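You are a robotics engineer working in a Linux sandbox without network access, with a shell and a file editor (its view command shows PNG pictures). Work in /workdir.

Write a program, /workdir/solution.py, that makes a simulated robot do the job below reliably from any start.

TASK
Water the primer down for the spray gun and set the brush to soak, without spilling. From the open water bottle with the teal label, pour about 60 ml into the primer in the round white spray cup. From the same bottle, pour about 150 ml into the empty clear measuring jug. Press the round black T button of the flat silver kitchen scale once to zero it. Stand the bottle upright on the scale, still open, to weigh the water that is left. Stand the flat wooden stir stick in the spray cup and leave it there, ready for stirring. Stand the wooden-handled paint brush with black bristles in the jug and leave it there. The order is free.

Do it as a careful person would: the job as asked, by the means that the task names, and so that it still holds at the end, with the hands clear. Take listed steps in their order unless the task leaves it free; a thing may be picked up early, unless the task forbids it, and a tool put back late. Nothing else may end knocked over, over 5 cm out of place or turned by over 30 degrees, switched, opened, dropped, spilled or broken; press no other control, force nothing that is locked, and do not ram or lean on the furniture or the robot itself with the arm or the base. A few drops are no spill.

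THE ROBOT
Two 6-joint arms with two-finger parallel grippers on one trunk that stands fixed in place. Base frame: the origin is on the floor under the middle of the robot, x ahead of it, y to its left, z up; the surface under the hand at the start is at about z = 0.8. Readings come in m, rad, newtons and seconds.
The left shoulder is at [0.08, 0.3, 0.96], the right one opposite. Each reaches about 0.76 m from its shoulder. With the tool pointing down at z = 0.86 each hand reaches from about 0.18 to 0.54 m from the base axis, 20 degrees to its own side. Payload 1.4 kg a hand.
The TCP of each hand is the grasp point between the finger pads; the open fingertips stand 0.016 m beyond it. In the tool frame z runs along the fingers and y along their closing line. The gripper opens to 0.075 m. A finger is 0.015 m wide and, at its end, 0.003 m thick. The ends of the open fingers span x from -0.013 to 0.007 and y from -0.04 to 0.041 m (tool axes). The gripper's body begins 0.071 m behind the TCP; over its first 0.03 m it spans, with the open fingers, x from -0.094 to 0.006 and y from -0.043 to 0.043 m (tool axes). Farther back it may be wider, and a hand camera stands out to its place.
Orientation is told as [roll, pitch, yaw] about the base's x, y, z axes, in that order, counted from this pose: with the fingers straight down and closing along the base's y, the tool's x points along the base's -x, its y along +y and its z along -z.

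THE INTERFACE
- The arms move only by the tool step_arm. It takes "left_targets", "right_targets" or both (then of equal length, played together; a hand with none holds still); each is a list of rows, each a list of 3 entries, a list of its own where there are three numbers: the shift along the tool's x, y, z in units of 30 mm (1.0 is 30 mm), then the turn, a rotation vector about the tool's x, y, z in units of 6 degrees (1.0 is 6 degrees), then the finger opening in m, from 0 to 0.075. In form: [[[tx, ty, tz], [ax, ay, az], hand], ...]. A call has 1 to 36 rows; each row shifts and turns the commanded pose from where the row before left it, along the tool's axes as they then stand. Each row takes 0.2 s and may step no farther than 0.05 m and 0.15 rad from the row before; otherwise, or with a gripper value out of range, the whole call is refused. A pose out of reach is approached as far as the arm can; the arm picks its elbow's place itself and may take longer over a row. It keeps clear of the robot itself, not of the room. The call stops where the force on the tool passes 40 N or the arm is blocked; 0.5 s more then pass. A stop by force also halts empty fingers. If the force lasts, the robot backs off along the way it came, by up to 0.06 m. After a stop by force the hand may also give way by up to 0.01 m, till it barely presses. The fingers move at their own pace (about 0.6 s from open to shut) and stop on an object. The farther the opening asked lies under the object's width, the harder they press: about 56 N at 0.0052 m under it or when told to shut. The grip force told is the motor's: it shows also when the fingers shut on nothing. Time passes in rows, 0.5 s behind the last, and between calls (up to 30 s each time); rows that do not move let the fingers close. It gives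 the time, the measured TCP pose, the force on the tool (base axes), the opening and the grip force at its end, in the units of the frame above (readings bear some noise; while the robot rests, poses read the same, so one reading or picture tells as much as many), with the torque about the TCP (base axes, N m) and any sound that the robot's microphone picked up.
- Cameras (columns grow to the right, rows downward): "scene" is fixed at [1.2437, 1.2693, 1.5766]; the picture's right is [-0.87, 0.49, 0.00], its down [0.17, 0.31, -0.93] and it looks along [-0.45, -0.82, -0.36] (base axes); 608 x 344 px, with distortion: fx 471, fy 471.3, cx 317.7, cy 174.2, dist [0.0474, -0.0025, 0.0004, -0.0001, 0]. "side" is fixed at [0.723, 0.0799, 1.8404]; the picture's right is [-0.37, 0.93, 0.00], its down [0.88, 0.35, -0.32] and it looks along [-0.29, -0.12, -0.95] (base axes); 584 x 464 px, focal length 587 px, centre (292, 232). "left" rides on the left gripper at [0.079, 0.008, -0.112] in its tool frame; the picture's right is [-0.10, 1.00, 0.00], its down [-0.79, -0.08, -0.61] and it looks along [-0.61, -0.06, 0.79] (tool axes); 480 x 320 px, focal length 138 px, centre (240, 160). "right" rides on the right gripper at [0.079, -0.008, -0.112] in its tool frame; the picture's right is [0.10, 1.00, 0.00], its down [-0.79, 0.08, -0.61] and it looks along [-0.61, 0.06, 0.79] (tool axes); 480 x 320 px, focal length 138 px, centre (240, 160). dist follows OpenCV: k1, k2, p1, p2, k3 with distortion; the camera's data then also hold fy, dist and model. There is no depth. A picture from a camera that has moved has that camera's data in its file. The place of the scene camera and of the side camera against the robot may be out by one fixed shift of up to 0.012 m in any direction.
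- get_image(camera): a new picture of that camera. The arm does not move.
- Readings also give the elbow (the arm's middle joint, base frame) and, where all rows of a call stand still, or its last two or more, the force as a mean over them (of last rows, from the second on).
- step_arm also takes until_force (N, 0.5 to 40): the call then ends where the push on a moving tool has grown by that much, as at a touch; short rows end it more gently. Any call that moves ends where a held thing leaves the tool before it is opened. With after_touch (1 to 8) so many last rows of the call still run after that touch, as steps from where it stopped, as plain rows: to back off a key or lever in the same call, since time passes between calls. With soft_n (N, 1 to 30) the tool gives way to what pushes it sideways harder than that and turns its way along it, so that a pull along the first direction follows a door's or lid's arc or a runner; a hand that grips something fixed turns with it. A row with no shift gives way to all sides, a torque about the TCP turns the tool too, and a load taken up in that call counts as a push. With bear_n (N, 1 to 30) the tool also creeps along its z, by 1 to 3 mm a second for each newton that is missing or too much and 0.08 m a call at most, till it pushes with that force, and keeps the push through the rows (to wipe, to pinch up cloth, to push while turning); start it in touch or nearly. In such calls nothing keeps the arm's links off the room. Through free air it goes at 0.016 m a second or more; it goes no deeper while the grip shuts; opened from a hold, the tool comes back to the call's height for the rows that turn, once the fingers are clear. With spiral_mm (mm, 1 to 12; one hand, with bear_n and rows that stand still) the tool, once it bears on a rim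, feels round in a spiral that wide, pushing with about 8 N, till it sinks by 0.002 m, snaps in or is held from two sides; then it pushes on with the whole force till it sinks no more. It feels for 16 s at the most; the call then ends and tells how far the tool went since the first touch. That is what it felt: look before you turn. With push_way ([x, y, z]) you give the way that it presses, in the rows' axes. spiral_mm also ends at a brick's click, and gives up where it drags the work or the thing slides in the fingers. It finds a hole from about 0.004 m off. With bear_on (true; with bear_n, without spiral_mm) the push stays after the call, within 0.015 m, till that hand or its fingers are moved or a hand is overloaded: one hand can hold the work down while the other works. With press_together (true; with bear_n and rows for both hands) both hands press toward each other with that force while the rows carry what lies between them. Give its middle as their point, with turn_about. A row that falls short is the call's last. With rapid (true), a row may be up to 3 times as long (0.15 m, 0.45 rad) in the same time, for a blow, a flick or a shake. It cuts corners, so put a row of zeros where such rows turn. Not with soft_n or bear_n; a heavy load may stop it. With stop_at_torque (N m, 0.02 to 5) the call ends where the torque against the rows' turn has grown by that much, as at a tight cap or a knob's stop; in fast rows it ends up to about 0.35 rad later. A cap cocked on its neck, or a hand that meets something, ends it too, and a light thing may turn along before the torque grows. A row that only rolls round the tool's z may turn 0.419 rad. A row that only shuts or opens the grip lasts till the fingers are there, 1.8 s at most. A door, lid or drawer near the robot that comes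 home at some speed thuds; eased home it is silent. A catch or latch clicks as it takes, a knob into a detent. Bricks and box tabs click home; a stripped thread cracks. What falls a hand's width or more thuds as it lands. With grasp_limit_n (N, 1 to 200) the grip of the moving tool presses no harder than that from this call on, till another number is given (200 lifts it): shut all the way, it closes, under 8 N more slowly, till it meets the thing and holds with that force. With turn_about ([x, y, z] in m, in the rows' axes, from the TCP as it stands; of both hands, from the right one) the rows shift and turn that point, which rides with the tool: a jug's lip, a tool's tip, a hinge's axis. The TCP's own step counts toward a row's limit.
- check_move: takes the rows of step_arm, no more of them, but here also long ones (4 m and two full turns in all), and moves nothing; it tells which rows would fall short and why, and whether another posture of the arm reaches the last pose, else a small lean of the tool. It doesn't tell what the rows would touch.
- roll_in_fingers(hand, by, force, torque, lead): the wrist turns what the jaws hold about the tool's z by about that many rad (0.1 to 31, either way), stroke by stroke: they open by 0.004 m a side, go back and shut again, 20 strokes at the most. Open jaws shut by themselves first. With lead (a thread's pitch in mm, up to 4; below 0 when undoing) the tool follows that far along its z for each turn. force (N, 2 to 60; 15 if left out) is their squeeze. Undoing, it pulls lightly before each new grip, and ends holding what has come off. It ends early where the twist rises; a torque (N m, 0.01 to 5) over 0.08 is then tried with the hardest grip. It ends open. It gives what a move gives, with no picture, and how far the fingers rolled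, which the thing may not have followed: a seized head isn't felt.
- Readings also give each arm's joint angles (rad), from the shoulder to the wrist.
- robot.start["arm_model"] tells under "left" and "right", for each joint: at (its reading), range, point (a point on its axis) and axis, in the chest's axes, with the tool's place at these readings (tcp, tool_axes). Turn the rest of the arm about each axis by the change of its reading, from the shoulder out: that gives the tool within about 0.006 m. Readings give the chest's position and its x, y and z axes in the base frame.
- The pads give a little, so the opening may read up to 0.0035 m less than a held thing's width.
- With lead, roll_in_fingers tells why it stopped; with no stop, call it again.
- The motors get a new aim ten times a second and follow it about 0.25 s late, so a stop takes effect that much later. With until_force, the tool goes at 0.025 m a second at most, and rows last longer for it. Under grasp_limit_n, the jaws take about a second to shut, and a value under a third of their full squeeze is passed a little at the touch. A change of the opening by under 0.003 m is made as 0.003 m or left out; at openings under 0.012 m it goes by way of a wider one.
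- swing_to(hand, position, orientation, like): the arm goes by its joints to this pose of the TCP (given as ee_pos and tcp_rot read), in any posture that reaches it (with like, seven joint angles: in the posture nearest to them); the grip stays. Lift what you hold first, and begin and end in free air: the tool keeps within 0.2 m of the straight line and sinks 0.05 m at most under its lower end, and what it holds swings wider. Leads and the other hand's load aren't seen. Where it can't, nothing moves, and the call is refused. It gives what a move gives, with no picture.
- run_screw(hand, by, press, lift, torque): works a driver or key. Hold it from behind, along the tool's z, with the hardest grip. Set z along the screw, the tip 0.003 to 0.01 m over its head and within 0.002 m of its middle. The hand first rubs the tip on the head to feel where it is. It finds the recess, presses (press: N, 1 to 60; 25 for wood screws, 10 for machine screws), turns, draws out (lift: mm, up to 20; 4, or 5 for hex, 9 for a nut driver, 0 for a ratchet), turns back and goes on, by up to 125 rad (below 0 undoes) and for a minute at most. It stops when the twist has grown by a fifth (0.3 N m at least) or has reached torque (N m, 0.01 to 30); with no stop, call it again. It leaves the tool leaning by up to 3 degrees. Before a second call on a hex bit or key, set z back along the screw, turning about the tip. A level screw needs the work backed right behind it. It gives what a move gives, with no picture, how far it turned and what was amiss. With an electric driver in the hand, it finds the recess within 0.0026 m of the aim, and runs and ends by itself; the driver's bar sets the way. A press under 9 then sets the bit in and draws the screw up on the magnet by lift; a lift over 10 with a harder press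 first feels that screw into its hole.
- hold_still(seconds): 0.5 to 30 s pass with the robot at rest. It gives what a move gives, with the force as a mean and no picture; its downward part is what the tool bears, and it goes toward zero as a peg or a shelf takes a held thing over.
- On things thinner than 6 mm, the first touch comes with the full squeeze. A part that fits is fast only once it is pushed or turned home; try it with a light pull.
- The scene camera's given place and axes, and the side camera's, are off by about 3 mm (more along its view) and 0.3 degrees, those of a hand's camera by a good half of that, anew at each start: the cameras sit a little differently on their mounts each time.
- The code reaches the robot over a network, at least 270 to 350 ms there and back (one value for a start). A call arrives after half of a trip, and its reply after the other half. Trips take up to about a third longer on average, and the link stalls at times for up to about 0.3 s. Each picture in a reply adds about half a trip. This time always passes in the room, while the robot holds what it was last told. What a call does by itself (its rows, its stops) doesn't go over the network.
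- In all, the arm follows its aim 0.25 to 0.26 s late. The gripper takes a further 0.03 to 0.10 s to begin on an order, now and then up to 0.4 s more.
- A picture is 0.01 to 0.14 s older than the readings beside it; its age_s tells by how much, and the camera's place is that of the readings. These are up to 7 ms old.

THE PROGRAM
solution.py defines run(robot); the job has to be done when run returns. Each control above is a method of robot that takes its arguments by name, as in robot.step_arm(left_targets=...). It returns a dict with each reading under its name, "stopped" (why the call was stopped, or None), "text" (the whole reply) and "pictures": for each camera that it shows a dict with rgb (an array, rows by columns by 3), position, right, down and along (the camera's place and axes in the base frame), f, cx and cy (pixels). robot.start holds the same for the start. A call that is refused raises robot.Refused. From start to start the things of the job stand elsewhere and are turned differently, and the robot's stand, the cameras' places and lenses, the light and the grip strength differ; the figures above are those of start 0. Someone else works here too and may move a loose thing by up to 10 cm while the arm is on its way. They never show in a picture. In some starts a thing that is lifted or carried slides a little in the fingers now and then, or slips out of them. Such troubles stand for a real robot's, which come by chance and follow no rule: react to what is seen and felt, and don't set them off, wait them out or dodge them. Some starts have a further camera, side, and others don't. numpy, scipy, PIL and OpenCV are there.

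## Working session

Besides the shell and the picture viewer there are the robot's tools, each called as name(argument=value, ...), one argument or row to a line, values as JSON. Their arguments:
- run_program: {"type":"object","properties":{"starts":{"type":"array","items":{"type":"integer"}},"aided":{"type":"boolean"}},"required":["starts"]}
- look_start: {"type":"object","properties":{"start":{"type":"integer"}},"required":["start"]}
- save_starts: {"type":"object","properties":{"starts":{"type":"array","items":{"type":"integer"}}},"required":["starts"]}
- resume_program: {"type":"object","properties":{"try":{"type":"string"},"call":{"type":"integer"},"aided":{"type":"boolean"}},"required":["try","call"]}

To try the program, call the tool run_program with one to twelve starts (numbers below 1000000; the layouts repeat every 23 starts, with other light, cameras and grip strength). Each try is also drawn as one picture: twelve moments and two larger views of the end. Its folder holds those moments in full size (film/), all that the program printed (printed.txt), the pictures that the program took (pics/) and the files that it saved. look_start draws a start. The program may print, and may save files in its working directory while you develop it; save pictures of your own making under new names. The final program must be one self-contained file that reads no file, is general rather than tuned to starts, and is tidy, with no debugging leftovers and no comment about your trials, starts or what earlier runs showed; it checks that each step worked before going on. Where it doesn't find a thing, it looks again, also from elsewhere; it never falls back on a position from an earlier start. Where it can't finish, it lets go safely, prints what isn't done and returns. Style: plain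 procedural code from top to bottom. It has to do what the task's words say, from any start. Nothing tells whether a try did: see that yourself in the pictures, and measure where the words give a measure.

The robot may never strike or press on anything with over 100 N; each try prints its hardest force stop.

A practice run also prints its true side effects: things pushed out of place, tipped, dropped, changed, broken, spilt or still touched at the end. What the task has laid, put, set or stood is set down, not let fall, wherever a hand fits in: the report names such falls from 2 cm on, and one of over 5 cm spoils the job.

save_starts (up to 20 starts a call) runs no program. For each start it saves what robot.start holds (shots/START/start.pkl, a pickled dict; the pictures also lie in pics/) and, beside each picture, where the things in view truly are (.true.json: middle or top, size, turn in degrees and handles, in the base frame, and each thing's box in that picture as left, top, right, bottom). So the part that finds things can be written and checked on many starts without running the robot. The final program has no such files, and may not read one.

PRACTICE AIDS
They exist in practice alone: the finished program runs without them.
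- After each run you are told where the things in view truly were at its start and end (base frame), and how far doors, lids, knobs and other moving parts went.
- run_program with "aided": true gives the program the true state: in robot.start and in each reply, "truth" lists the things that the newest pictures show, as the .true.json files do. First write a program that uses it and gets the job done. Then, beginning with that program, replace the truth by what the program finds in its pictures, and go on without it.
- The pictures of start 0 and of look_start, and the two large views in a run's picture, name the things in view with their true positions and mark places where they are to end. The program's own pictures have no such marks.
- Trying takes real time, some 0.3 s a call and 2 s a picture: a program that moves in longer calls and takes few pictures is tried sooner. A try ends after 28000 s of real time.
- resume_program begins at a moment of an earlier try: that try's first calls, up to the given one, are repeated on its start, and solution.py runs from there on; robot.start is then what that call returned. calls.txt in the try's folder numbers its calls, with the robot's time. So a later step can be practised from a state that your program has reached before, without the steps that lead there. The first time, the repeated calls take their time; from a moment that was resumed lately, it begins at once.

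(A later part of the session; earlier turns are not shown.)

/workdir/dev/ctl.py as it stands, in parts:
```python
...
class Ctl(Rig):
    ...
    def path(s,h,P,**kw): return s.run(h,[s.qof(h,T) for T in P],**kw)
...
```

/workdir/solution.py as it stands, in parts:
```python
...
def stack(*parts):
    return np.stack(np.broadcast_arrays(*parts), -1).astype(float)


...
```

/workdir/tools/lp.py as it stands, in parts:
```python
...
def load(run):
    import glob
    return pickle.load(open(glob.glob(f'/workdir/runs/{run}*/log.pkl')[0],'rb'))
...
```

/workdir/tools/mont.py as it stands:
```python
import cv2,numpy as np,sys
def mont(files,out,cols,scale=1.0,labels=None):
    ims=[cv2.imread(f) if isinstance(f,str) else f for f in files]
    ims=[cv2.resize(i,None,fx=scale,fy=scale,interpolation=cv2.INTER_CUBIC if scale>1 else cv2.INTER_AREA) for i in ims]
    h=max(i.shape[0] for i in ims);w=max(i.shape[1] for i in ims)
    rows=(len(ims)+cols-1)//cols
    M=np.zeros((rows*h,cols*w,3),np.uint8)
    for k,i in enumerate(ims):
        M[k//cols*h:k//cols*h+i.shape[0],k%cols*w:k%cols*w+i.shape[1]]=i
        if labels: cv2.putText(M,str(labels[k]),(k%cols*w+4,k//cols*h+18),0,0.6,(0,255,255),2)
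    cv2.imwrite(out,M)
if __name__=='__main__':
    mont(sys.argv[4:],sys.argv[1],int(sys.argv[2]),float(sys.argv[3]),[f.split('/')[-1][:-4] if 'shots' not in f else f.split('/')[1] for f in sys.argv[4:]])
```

run_program(
  starts=[6032,6039,6040,6041,6042,6043,6044,6045,6046,6047,6048,6049],
)

```text
start 6032: the program ran to its end; ended at 782 s after 282 calls; force stops 0; side effects: none; picture: runs/070_start6032/film.png
truly, at the start (base frame, m): kitchen scale tare button middle [0.504, 0.225, 0.819], slid to -0.0 (shut 0.0, open 0.002); water bottle middle [0.75, 0.052, 0.9], turned -29.0 degrees; spray cup middle [0.585, 0.085, 0.859], turned 93.0 degrees; measuring jug middle [0.593, -0.089, 0.872], turned -161.0 degrees; kitchen scale pan top [0.608, 0.28, 0.818], turned -90.0 degrees; stir stick middle [0.47, 0.08, 0.802], turned -90.0 degrees; paint brush middle [0.469, -0.215, 0.808], turned -180.0 degrees; water bottle cap middle [0.46, 0.32, 0.805], turned -90.0 degrees; kitchen scale middle [0.59, 0.28, 0.809], turned -90.0 degrees
truly, at the end (base frame, m): kitchen scale tare button middle [0.504, 0.225, 0.819], slid to -0.0 (shut 0.0, open 0.002); water bottle middle [0.612, 0.271, 0.917], turned 13.0 degrees; spray cup middle [0.585, 0.085, 0.859], turned 93.0 degrees; measuring jug middle [0.593, -0.089, 0.872], turned -161.0 degrees; kitchen scale pan top [0.608, 0.28, 0.818], turned -90.0 degrees; stir stick middle [0.63, 0.085, 0.936], turned 179.0 degrees; paint brush middle [0.629, -0.077, 0.898], turned -164.0 degrees; water bottle cap middle [0.46, 0.32, 0.805], turned -90.0 degrees; kitchen scale middle [0.59, 0.28, 0.809], turned -90.0 degrees
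truly, parts that move: kitchen scale tare button slides from 0 (shut) to 2 (open) mm: -0 at the start, -0 to 2 on the way, -0 at the end
Mishap: the brush has slid in the fingers
By the scale, the jug got 151 ml and the cup 59 ml.

start 6039: the program ran to its end; ended at 990 s after 362 calls; force stops 0; side effects: none; picture: runs/070_start6039/film.png
truly, at the start (base frame, m): kitchen scale tare button middle [0.454, 0.175, 0.819], slid to -0.0 (shut 0.0, open 0.002); water bottle middle [0.822, 0.172, 0.9], turned -114.0 degrees; spray cup middle [0.506, 0.047, 0.859], turned -87.0 degrees; measuring jug middle [0.599, -0.135, 0.873], turned -158.0 degrees; kitchen scale pan top [0.558, 0.23, 0.818], turned -90.0 degrees; stir stick middle [0.371, 0.025, 0.802], turned -86.0 degrees; paint brush middle [0.419, -0.265, 0.808], turned -180.0 degrees; water bottle cap middle [0.41, 0.27, 0.805], turned -90.0 degrees; kitchen scale middle [0.54, 0.23, 0.809], turned -90.0 degrees
truly, at the end (base frame, m): kitchen scale tare button middle [0.454, 0.175, 0.819], slid to -0.0 (shut 0.0, open 0.002); water bottle middle [0.562, 0.233, 0.918], turned -94.0 degrees; spray cup middle [0.506, 0.047, 0.859], turned -87.0 degrees; measuring jug middle [0.601, -0.135, 0.873], turned -158.0 degrees; kitchen scale pan top [0.558, 0.23, 0.818], turned -90.0 degrees; stir stick middle [0.551, 0.048, 0.936], turned -179.0 degrees; paint brush middle [0.634, -0.119, 0.899], turned -152.0 degrees; water bottle cap middle [0.41, 0.27, 0.805], turned -90.0 degrees; kitchen scale middle [0.54, 0.23, 0.809], turned -90.0 degrees
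truly, parts that move: kitchen scale tare button slides from 0 (shut) to 2 (open) mm: -0 at the start, -0 to 2 on the way, -0 at the end
Mishap: the fingers missed the bottle
Mishap: the bottle has slid in the fingers
Mishap: the brush has been moved
By the scale, the jug got 145 ml and the cup 56 ml.

start 6040: the program ran to its end; ended at 723 s after 267 calls; force stops 0; side effects: none; picture: runs/070_start6040/film.png
truly, at the start (base frame, m): kitchen scale tare button middle [0.454, 0.175, 0.819], slid to -0.0 (shut 0.0, open 0.002); water bottle middle [0.718, 0.087, 0.9], turned -149.0 degrees; spray cup middle [0.522, 0.024, 0.859], turned -9.0 degrees; measuring jug middle [0.57, -0.175, 0.872], turned -90.0 degrees; kitchen scale pan top [0.558, 0.23, 0.818], turned -90.0 degrees; stir stick middle [0.42, 0.03, 0.802], turned -90.0 degrees; paint brush middle [0.419, -0.265, 0.808], turned -180.0 degrees; water bottle cap middle [0.41, 0.27, 0.805], turned -90.0 degrees; kitchen scale middle [0.54, 0.23, 0.809], turned -90.0 degrees
truly, at the end (base frame, m): kitchen scale tare button middle [0.454, 0.175, 0.819], slid to -0.0 (shut 0.0, open 0.002); water bottle middle [0.558, 0.227, 0.918], turned 139.0 degrees; spray cup middle [0.522, 0.024, 0.859], turned -9.0 degrees; measuring jug middle [0.571, -0.175, 0.872], turned -90.0 degrees; kitchen scale pan top [0.558, 0.23, 0.818], turned -90.0 degrees; stir stick middle [0.558, -0.004, 0.937], turned 141.0 degrees; paint brush middle [0.6, -0.149, 0.906], turned -170.0 degrees; water bottle cap middle [0.41, 0.27, 0.805], turned -90.0 degrees; kitchen scale middle [0.54, 0.23, 0.809], turned -90.0 degrees
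truly, parts that move: kitchen scale tare button slides from 0 (shut) to 2 (open) mm: -0 at the start, -0 to 2 on the way, -0 at the end
By the scale, the jug got 148 ml and the cup 56 ml.

start 6041: the program ran to its end; ended at 715 s after 280 calls; force stops 0; side effects: none; picture: runs/070_start6041/film.png
truly, at the start (base frame, m): kitchen scale tare button middle [0.404, 0.225, 0.819], slid to -0.0 (shut 0.0, open 0.002); water bottle middle [0.739, 0.205, 0.9], turned -9.0 degrees; spray cup middle [0.571, 0.085, 0.86], turned 14.0 degrees; measuring jug middle [0.548, -0.082, 0.873], turned -10.0 degrees; kitchen scale pan top [0.508, 0.28, 0.818], turned -90.0 degrees; stir stick middle [0.37, 0.08, 0.802], turned -90.0 degrees; paint brush middle [0.369, -0.215, 0.808], turned -180.0 degrees; water bottle cap middle [0.36, 0.32, 0.805], turned -90.0 degrees; kitchen scale middle [0.49, 0.28, 0.809], turned -90.0 degrees
truly, at the end (base frame, m): kitchen scale tare button middle [0.404, 0.225, 0.819], slid to -0.0 (shut 0.0, open 0.002); water bottle middle [0.511, 0.287, 0.918], turned -36.0 degrees; spray cup middle [0.571, 0.085, 0.86], turned 14.0 degrees; measuring jug middle [0.549, -0.082, 0.873], turned -10.0 degrees; kitchen scale pan top [0.508, 0.28, 0.818], turned -90.0 degrees; stir stick middle [0.614, 0.084, 0.936], turned -180.0 degrees; paint brush middle [0.558, -0.054, 0.908], turned -129.0 degrees; water bottle cap middle [0.36, 0.32, 0.805], turned -90.0 degrees; kitchen scale middle [0.49, 0.28, 0.809], turned -90.0 degrees
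truly, parts that move: kitchen scale tare button slides from 0 (shut) to 2 (open) mm: -0 at the start, -0 to 2 on the way, -0 at the end
Mishap: the brush has slid in the fingers
By the scale, the jug got 146 ml and the cup 60 ml.

start 6042: the program ran to its end; ended at 684 s after 252 calls; force stops 0; side effects: none; picture: runs/070_start6042/film.png
truly, at the start (base frame, m): kitchen scale tare button middle [0.404, 0.225, 0.819], slid to -0.0 (shut 0.0, open 0.002); water bottle middle [0.788, 0.203, 0.9], turned -49.0 degrees; spray cup middle [0.562, 0.072, 0.86], turned 12.0 degrees; measuring jug middle [0.562, -0.193, 0.873], turned 90.0 degrees; kitchen scale pan top [0.508, 0.28, 0.818], turned -90.0 degrees; stir stick middle [0.37, 0.08, 0.802], turned -90.0 degrees; paint brush middle [0.369, -0.215, 0.808], turned -180.0 degrees; water bottle cap middle [0.36, 0.32, 0.805], turned -90.0 degrees; kitchen scale middle [0.49, 0.28, 0.809], turned -90.0 degrees
truly, at the end (base frame, m): kitchen scale tare button middle [0.404, 0.225, 0.819], slid to -0.0 (shut 0.0, open 0.002); water bottle middle [0.512, 0.283, 0.918], turned -2.0 degrees; spray cup middle [0.562, 0.072, 0.86], turned 12.0 degrees; measuring jug middle [0.563, -0.193, 0.873], turned 90.0 degrees; kitchen scale pan top [0.508, 0.28, 0.818], turned -90.0 degrees; stir stick middle [0.601, 0.05, 0.937], turned 151.0 degrees; paint brush middle [0.597, -0.214, 0.909], turned 178.0 degrees; water bottle cap middle [0.36, 0.32, 0.805], turned -90.0 degrees; kitchen scale middle [0.49, 0.28, 0.809], turned -90.0 degrees
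truly, parts that move: kitchen scale tare button slides from 0 (shut) to 2 (open) mm: -0 at the start, -0 to 2 on the way, -0 at the end
Mishap: the brush has slid in the fingers
By the scale, the jug got 143 ml and the cup 57 ml.

start 6043: the program ran to its end; ended at 791 s after 296 calls; force stops 0; side effects: none; picture: runs/070_start6043/film.png
truly, at the start (base frame, m): kitchen scale tare button middle [0.354, 0.125, 0.819], slid to -0.0 (shut 0.0, open 0.002); water bottle middle [0.675, 0.001, 0.9], turned -174.0 degrees; spray cup middle [0.482, -0.015, 0.86], turned 91.0 degrees; measuring jug middle [0.497, -0.186, 0.873], turned -13.0 degrees; kitchen scale pan top [0.458, 0.18, 0.818], turned -90.0 degrees; stir stick middle [0.32, -0.02, 0.802], turned -90.0 degrees; paint brush middle [0.319, -0.315, 0.808], turned -180.0 degrees; water bottle cap middle [0.31, 0.22, 0.805], turned -90.0 degrees; kitchen scale middle [0.44, 0.18, 0.809], turned -90.0 degrees
truly, at the end (base frame, m): kitchen scale tare button middle [0.354, 0.125, 0.819], slid to -0.0 (shut 0.0, open 0.002); water bottle middle [0.462, 0.185, 0.918], turned 179.0 degrees; spray cup middle [0.482, -0.015, 0.86], turned 91.0 degrees; measuring jug middle [0.498, -0.185, 0.873], turned -13.0 degrees; kitchen scale pan top [0.458, 0.18, 0.818], turned -90.0 degrees; stir stick middle [0.539, -0.022, 0.944], turned 172.0 degrees; paint brush middle [0.496, -0.152, 0.907], turned -108.0 degrees; water bottle cap middle [0.31, 0.22, 0.805], turned -90.0 degrees; kitchen scale middle [0.44, 0.18, 0.809], turned -90.0 degrees
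truly, parts that move: kitchen scale tare button slides from 0 (shut) to 2 (open) mm: -0 at the start, -0 to 2 on the way, -0 at the end
By the scale, the jug got 151 ml and the cup 66 ml.

start 6044: the program ran to its end; ended at 805 s after 300 calls; force stops 0; side effects: none; picture: runs/070_start6044/film.png
truly, at the start (base frame, m): kitchen scale tare button middle [0.454, 0.275, 0.819], slid to -0.0 (shut 0.0, open 0.002); water bottle middle [0.776, 0.256, 0.9], turned 130.0 degrees; spray cup middle [0.493, 0.141, 0.859], turned 26.0 degrees; measuring jug middle [0.608, -0.044, 0.873], turned 176.0 degrees; kitchen scale pan top [0.558, 0.33, 0.818], turned -90.0 degrees; stir stick middle [0.373, 0.171, 0.802], turned -95.0 degrees; paint brush middle [0.419, -0.165, 0.808], turned -180.0 degrees; water bottle cap middle [0.41, 0.37, 0.805], turned -90.0 degrees; kitchen scale middle [0.54, 0.33, 0.809], turned -90.0 degrees
truly, at the end (base frame, m): kitchen scale tare button middle [0.454, 0.275, 0.819], slid to -0.0 (shut 0.0, open 0.002); water bottle middle [0.564, 0.333, 0.918], turned 102.0 degrees; spray cup middle [0.493, 0.141, 0.859], turned 26.0 degrees; measuring jug middle [0.609, -0.043, 0.873], turned 176.0 degrees; kitchen scale pan top [0.558, 0.33, 0.818], turned -90.0 degrees; stir stick middle [0.535, 0.155, 0.936], turned -162.0 degrees; paint brush middle [0.649, -0.04, 0.902], turned -152.0 degrees; water bottle cap middle [0.41, 0.37, 0.805], turned -90.0 degrees; kitchen scale middle [0.54, 0.33, 0.809], turned -90.0 degrees
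truly, parts that move: kitchen scale tare button slides from 0 (shut) to 2 (open) mm: -0 at the start, -0 to 2 on the way, -0 at the end
Mishap: the arm was stopped: stopped in row 7 (left hand): the held thing left the tool; the commanded pose is now the measured one
Mishap: the arm was stopped: stopped in row 8 (right hand): the held thing left the tool; the commanded pose is now the measured one
By the scale, the jug got 143 ml and the cup 56 ml.

start 6045: the program ran to its end; ended at 915 s after 327 calls; force stops 0; side effects: none; picture: runs/070_start6045/film.png
truly, at the start (base frame, m): kitchen scale tare button middle [0.454, 0.175, 0.819], slid to -0.0 (shut 0.0, open 0.002); water bottle middle [0.743, 0.012, 0.9], turned 46.0 degrees; spray cup middle [0.567, 0.011, 0.859], turned 76.0 degrees; measuring jug middle [0.57, -0.175, 0.872], turned -90.0 degrees; kitchen scale pan top [0.558, 0.23, 0.818], turned -90.0 degrees; stir stick middle [0.394, -0.02, 0.802], turned 80.0 degrees; paint brush middle [0.419, -0.265, 0.808], turned -180.0 degrees; water bottle cap middle [0.41, 0.27, 0.805], turned -90.0 degrees; kitchen scale middle [0.54, 0.23, 0.809], turned -90.0 degrees
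truly, at the end (base frame, m): kitchen scale tare button middle [0.454, 0.175, 0.819], slid to -0.0 (shut 0.0, open 0.002); water bottle middle [0.56, 0.234, 0.918], turned 119.0 degrees; spray cup middle [0.567, 0.011, 0.859], turned 76.0 degrees; measuring jug middle [0.57, -0.175, 0.872], turned -90.0 degrees; kitchen scale pan top [0.558, 0.23, 0.818], turned -90.0 degrees; stir stick middle [0.606, -0.014, 0.937], turned 148.0 degrees; paint brush middle [0.59, -0.128, 0.909], turned -125.0 degrees; water bottle cap middle [0.41, 0.27, 0.805], turned -90.0 degrees; kitchen scale middle [0.54, 0.23, 0.809], turned -90.0 degrees
truly, parts that move: kitchen scale tare button slides from 0 (shut) to 2 (open) mm: -0 at the start, -0 to 2 on the way, -0 at the end
By the scale, the jug got 148 ml and the cup 64 ml.

start 6046: the program ran to its end; ended at 793 s after 291 calls; force stops 0; side effects: none; picture: runs/070_start6046/film.png
truly, at the start (base frame, m): kitchen scale tare button middle [0.454, 0.175, 0.819], slid to -0.0 (shut 0.0, open 0.002); water bottle middle [0.721, 0.062, 0.9], turned -7.0 degrees; spray cup middle [0.604, 0.038, 0.86], turned -93.0 degrees; measuring jug middle [0.533, -0.152, 0.872], turned 2.0 degrees; kitchen scale pan top [0.558, 0.23, 0.818], turned -90.0 degrees; stir stick middle [0.38, 0.018, 0.802], turned 91.0 degrees; paint brush middle [0.419, -0.265, 0.808], turned -180.0 degrees; water bottle cap middle [0.41, 0.27, 0.805], turned -90.0 degrees; kitchen scale middle [0.54, 0.23, 0.809], turned -90.0 degrees
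truly, at the end (base frame, m): kitchen scale tare button middle [0.454, 0.175, 0.819], slid to -0.0 (shut 0.0, open 0.002); water bottle middle [0.561, 0.231, 0.917], turned -20.0 degrees; spray cup middle [0.604, 0.038, 0.86], turned -93.0 degrees; measuring jug middle [0.533, -0.152, 0.872], turned 2.0 degrees; kitchen scale pan top [0.558, 0.23, 0.818], turned -90.0 degrees; stir stick middle [0.648, 0.04, 0.936], turned -177.0 degrees; paint brush middle [0.538, -0.154, 0.9], turned 176.0 degrees; water bottle cap middle [0.41, 0.27, 0.805], turned -90.0 degrees; kitchen scale middle [0.54, 0.23, 0.809], turned -90.0 degrees
truly, parts that move: kitchen scale tare button slides from 0 (shut) to 2 (open) mm: -0 at the start, -0 to 2 on the way, -0 at the end
Mishap: the bottle has slid in the fingers
By the scale, the jug got 143 ml and the cup 66 ml.

start 6047: the program ran to its end; ended at 777 s after 287 calls; force stops 0; side effects: none; picture: runs/070_start6047/film.png
truly, at the start (base frame, m): kitchen scale tare button middle [0.404, 0.275, 0.819], slid to -0.0 (shut 0.0, open 0.002); water bottle middle [0.77, 0.256, 0.9], turned -134.0 degrees; spray cup middle [0.551, 0.137, 0.86], turned 13.0 degrees; measuring jug middle [0.52, -0.075, 0.872], turned -90.0 degrees; kitchen scale pan top [0.508, 0.33, 0.818], turned -90.0 degrees; stir stick middle [0.362, 0.088, 0.802], turned -65.0 degrees; paint brush middle [0.369, -0.165, 0.808], turned -180.0 degrees; water bottle cap middle [0.36, 0.37, 0.805], turned -90.0 degrees; kitchen scale middle [0.49, 0.33, 0.809], turned -90.0 degrees
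truly, at the end (base frame, m): kitchen scale tare button middle [0.404, 0.275, 0.819], slid to -0.0 (shut 0.0, open 0.002); water bottle middle [0.513, 0.328, 0.918], turned 150.0 degrees; spray cup middle [0.549, 0.138, 0.86], turned 13.0 degrees; measuring jug middle [0.52, -0.075, 0.872], turned -90.0 degrees; kitchen scale pan top [0.508, 0.33, 0.818], turned -90.0 degrees; stir stick middle [0.544, 0.093, 0.936], turned 86.0 degrees; paint brush middle [0.537, -0.05, 0.9], turned -151.0 degrees; water bottle cap middle [0.36, 0.37, 0.805], turned -90.0 degrees; kitchen scale middle [0.49, 0.33, 0.809], turned -90.0 degrees
truly, parts that move: kitchen scale tare button slides from 0 (shut) to 2 (open) mm: -0 at the start, -0 to 2 on the way, -0 at the end
Mishap: the bottle has slid in the fingers
By the scale, the jug got 142 ml and the cup 60 ml.

start 6048: the program ran to its end; ended at 799 s after 294 calls; force stops 0; side effects: none; picture: runs/070_start6048/film.png
truly, at the start (base frame, m): kitchen scale tare button middle [0.504, 0.125, 0.819], slid to -0.0 (shut 0.0, open 0.002); water bottle middle [0.765, 0.062, 0.9], turned 140.0 degrees; spray cup middle [0.6, -0.022, 0.859], turned -87.0 degrees; measuring jug middle [0.624, -0.197, 0.872], turned -15.0 degrees; kitchen scale pan top [0.608, 0.18, 0.818], turned -90.0 degrees; stir stick middle [0.469, -0.099, 0.802], turned 77.0 degrees; paint brush middle [0.469, -0.315, 0.808], turned -180.0 degrees; water bottle cap middle [0.46, 0.22, 0.805], turned -90.0 degrees; kitchen scale middle [0.59, 0.18, 0.809], turned -90.0 degrees
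truly, at the end (base frame, m): kitchen scale tare button middle [0.504, 0.125, 0.819], slid to -0.0 (shut 0.0, open 0.002); water bottle middle [0.613, 0.179, 0.917], turned 126.0 degrees; spray cup middle [0.6, -0.022, 0.859], turned -87.0 degrees; measuring jug middle [0.624, -0.197, 0.872], turned -15.0 degrees; kitchen scale pan top [0.608, 0.18, 0.818], turned -90.0 degrees; stir stick middle [0.638, -0.006, 0.933], turned -157.0 degrees; paint brush middle [0.635, -0.167, 0.909], turned -133.0 degrees; water bottle cap middle [0.46, 0.22, 0.805], turned -90.0 degrees
truly, parts that move: kitchen scale tare button slides from 0 (shut) to 2 (open) mm: -0 at the start, -0 to 2 on the way, -0 at the end
By the scale, the jug got 148 ml and the cup 63 ml.

start 6049: the program ran to its end; ended at 811 s after 306 calls; force stops 0; side effects: none; picture: runs/070_start6049/film.png
truly, at the start (base frame, m): kitchen scale tare button middle [0.454, 0.125, 0.819], slid to -0.0 (shut 0.0, open 0.002); water bottle middle [0.704, 0.036, 0.9], turned -119.0 degrees; spray cup middle [0.532, 0.006, 0.859], turned -175.0 degrees; measuring jug middle [0.599, -0.176, 0.873], turned 6.0 degrees; kitchen scale pan top [0.558, 0.18, 0.818], turned -90.0 degrees; stir stick middle [0.42, -0.02, 0.802], turned -90.0 degrees; paint brush middle [0.419, -0.315, 0.808], turned -180.0 degrees; water bottle cap middle [0.41, 0.22, 0.805], turned -90.0 degrees; kitchen scale middle [0.54, 0.18, 0.809], turned -90.0 degrees
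truly, at the end (base frame, m): kitchen scale tare button middle [0.454, 0.125, 0.819], slid to -0.0 (shut 0.0, open 0.002); water bottle middle [0.564, 0.182, 0.918], turned -144.0 degrees; spray cup middle [0.532, 0.006, 0.859], turned -175.0 degrees; measuring jug middle [0.599, -0.176, 0.873], turned 7.0 degrees; kitchen scale pan top [0.558, 0.18, 0.818], turned -90.0 degrees; stir stick middle [0.563, 0.038, 0.936], turned -136.0 degrees; paint brush middle [0.605, -0.177, 0.9], turned -174.0 degrees; water bottle cap middle [0.41, 0.22, 0.805], turned -90.0 degrees; kitchen scale middle [0.54, 0.18, 0.809], turned -90.0 degrees
truly, parts that move: kitchen scale tare button slides from 0 (shut) to 2 (open) mm: -0 at the start, -0 to 2 on the way, -0 at the end
Mishap: the arm was stopped: stopped in row 8 (left hand): the held thing left the tool; the commanded pose is now the measured one
By the scale, the jug got 145 ml and the cup 57 ml.
```

```bash
cd /workdir && cmp solution.py /tmp/final_v18.py && python - <<'E'
import sys,glob,json,re;sys.path.insert(0,'tools')
from mont import mont
import cv2,numpy as np
truth={6032:(.59,.28),6039:(.54,.23),6040:(.54,.23),6041:(.49,.28),6042:(.49,.28),6043:(.44,.18),6044:(.54,.33),6045:(.54,.23),6046:(.54,.23),6047:(.49,.33),6048:(.59,.18),6049:(.54,.18)}
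def proj(j,P):
    d=np.array(P)-j['position'];x,y,z=d@j['right'],d@j['down'],d@j['along']
    return np.array([j['f']*x/z+j['cx'],j['f']*y/z+j['cy']])
A=[];B=[];LA=[];LB=[]
for s,(x,y) in truth.items():
    r=f'runs/070_start{s}/'
    f=sorted(glob.glob(r+'pics/*scene.png'))[-1];j=json.load(open(f[:-3]+'json'))
    c=proj(j,(x+.02,y-.2,.92));im=cv2.imread(f)
    A.append(cv2.resize(cv2.getRectSubPix(im,(240,170),tuple(map(float,c))),None,fx=2,fy=2,interpolation=cv2.INTER_CUBIC));LA.append(s)
    a,b=map(int,re.findall(r'(\d+) ml',open(r+'printed.txt').read())[-2:])
    out=[]
    for k in (0,-1):
        F=sorted(glob.glob(r+'pics/*side.png'));f=F[-1];j=json.load(open(f[:-3]+'json'));im=cv2.imread(f)
    u,v=np.meshgrid(np.linspace(.06,-.06,300),np.linspace(.04,-.04,200))
    P=np.stack([x-.086+v,y+u,0*u+.818],-1)-j['position']
    X=j['f']*(P@j['right'])/(P@j['along'])+j['cx'];Y=j['f']*(P@j['down'])/(P@j['along'])+j['cy']
    B.append(cv2.remap(im,X.astype('f'),Y.astype('f'),cv2.INTER_CUBIC));LB.append(f'{s} expect {346-a-b}')
mont(A,'/tmp/m.png',4,1,LA);mont(B,'/tmp/m2.png',4,1,LB)
E
```

```text
(no output)
```

View /tmp/m.png

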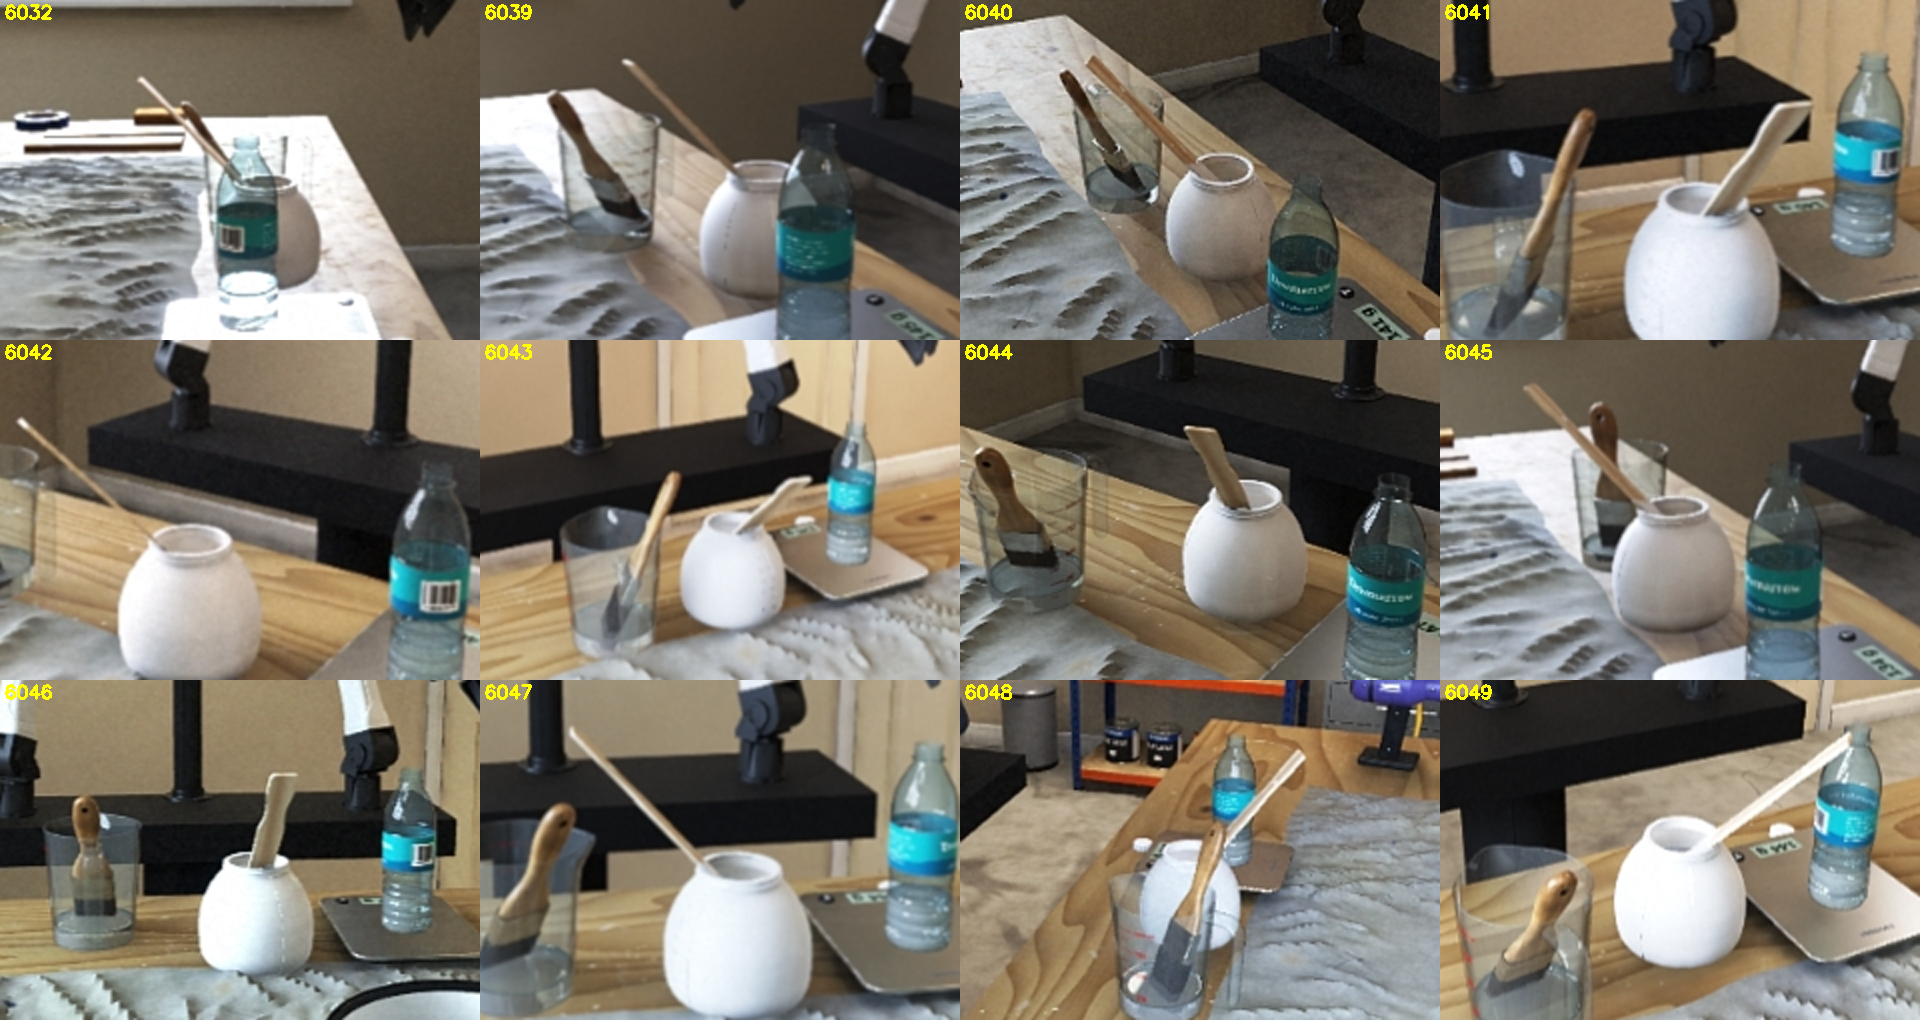

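View /tmp/m2.png

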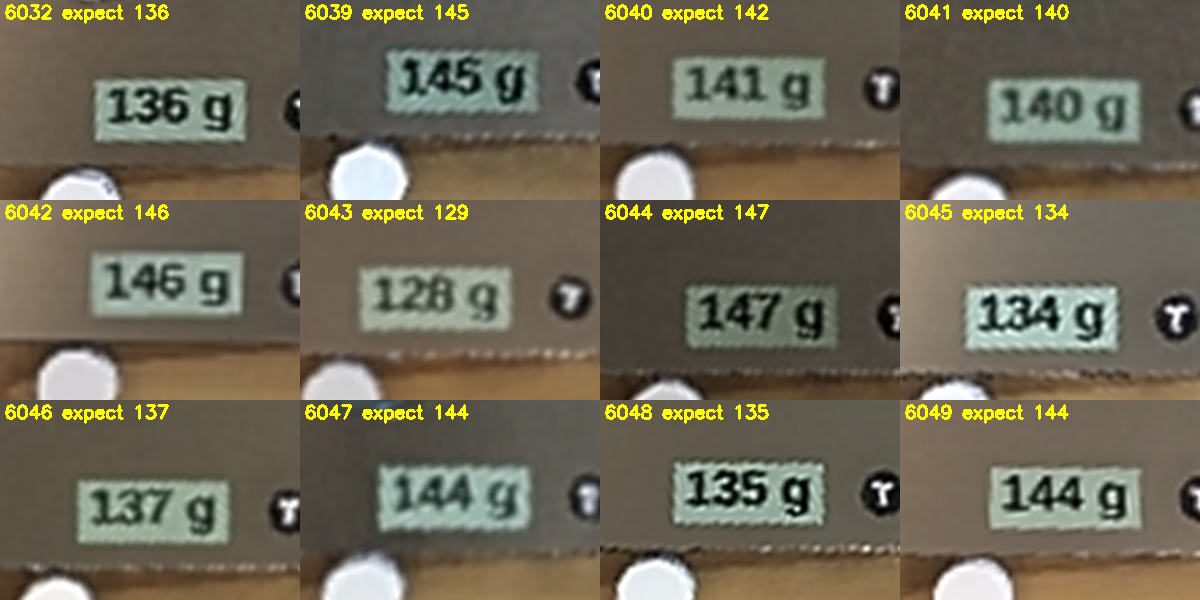

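```bash
cd /workdir && python - <<'E'
import sys,glob,re,os;sys.path.insert(0,'tools')
from mont import mont
import cv2
ims=[];lab=[]
for s in (6042,6043):
    f=sorted(glob.glob(f'runs/070_start{s}/pics/*side.png'))[-1];ims.append(f);lab.append(f'{s} end')
for s in (6044,6049):
    r=f'runs/070_start{s}/'
    calls=[l.split() for l in open(r+'calls.txt')]
    P=sorted(glob.glob(r+'pics/*.png'))[4:]
    G=[i for i,c in enumerate(calls) if c[3]=='get_image']
    assert len(G)==len(P),(len(G),len(P))
    for k,i in enumerate(G):
        if calls[i-1][3]=='swing_to' and k>2:
            print(s,calls[i][:2],os.path.basename(P[k]),'after',[os.path.basename(p) for p in P[k-3:k]]);ims.append(P[k]);lab.append(f'{s} {calls[i][1]}s')
mont(ims,'/tmp/m.png',4,.75,lab)
E
grep -n "start[0-9 ]\|trial\|debug" solution.py | grep "#\|\"\"\"" ; grep -c "print(" solution.py
```

```text
6044 ['201', '572.6'] 229_side.png after ['217_scene.png', '218_left.png', '220_left.png']
6044 ['232', '653.5'] 261_side.png after ['248_left.png', '250_side.png', '251_scene.png']
6044 ['267', '729.4'] 297_side.png after ['284_scene.png', '285_right.png', '287_right.png']
6044 ['297', '801.4'] 327_side.png after ['315_right.png', '317_side.png', '318_scene.png']
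6049 ['36', '92.3'] 045_side.png after ['028_scene.png', '029_left.png', '031_left.png']
6049 ['253', '696.5'] 283_side.png after ['270_right.png', '272_side.png', '273_scene.png']
6049 ['303', '807.3'] 334_side.png after ['322_right.png', '324_side.png', '325_scene.png']
4
```

View /tmp/m.png

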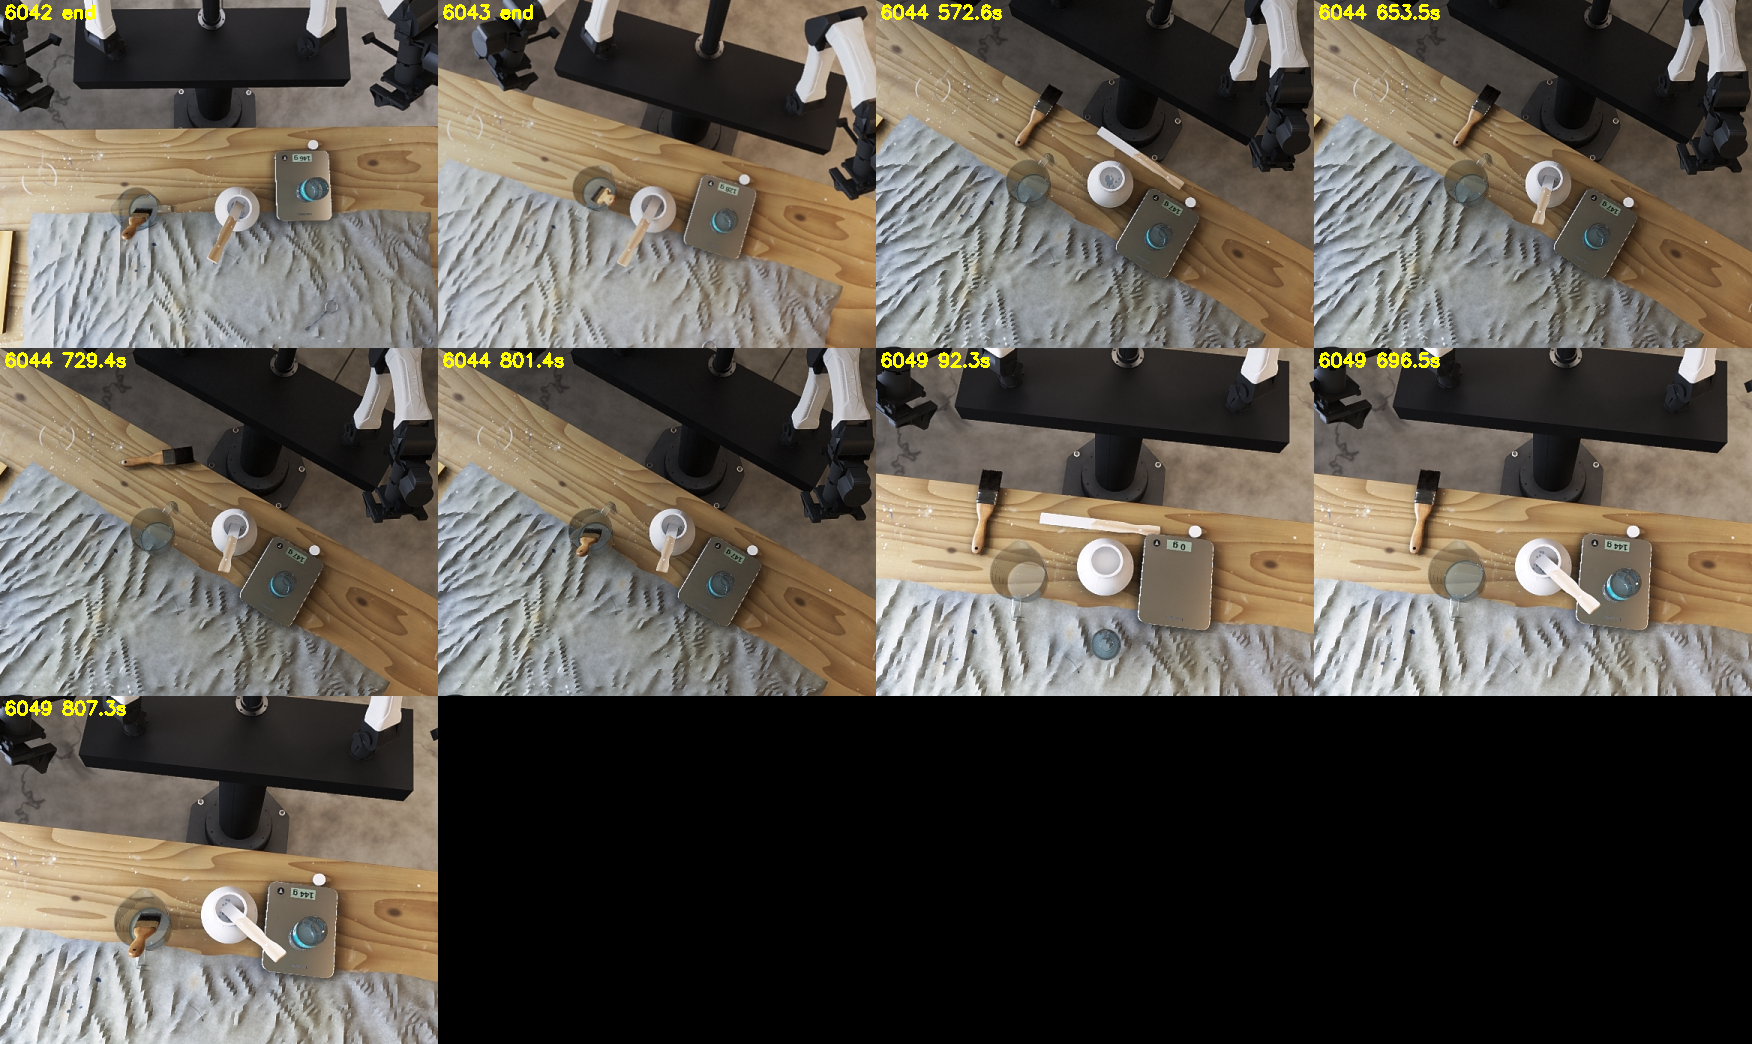

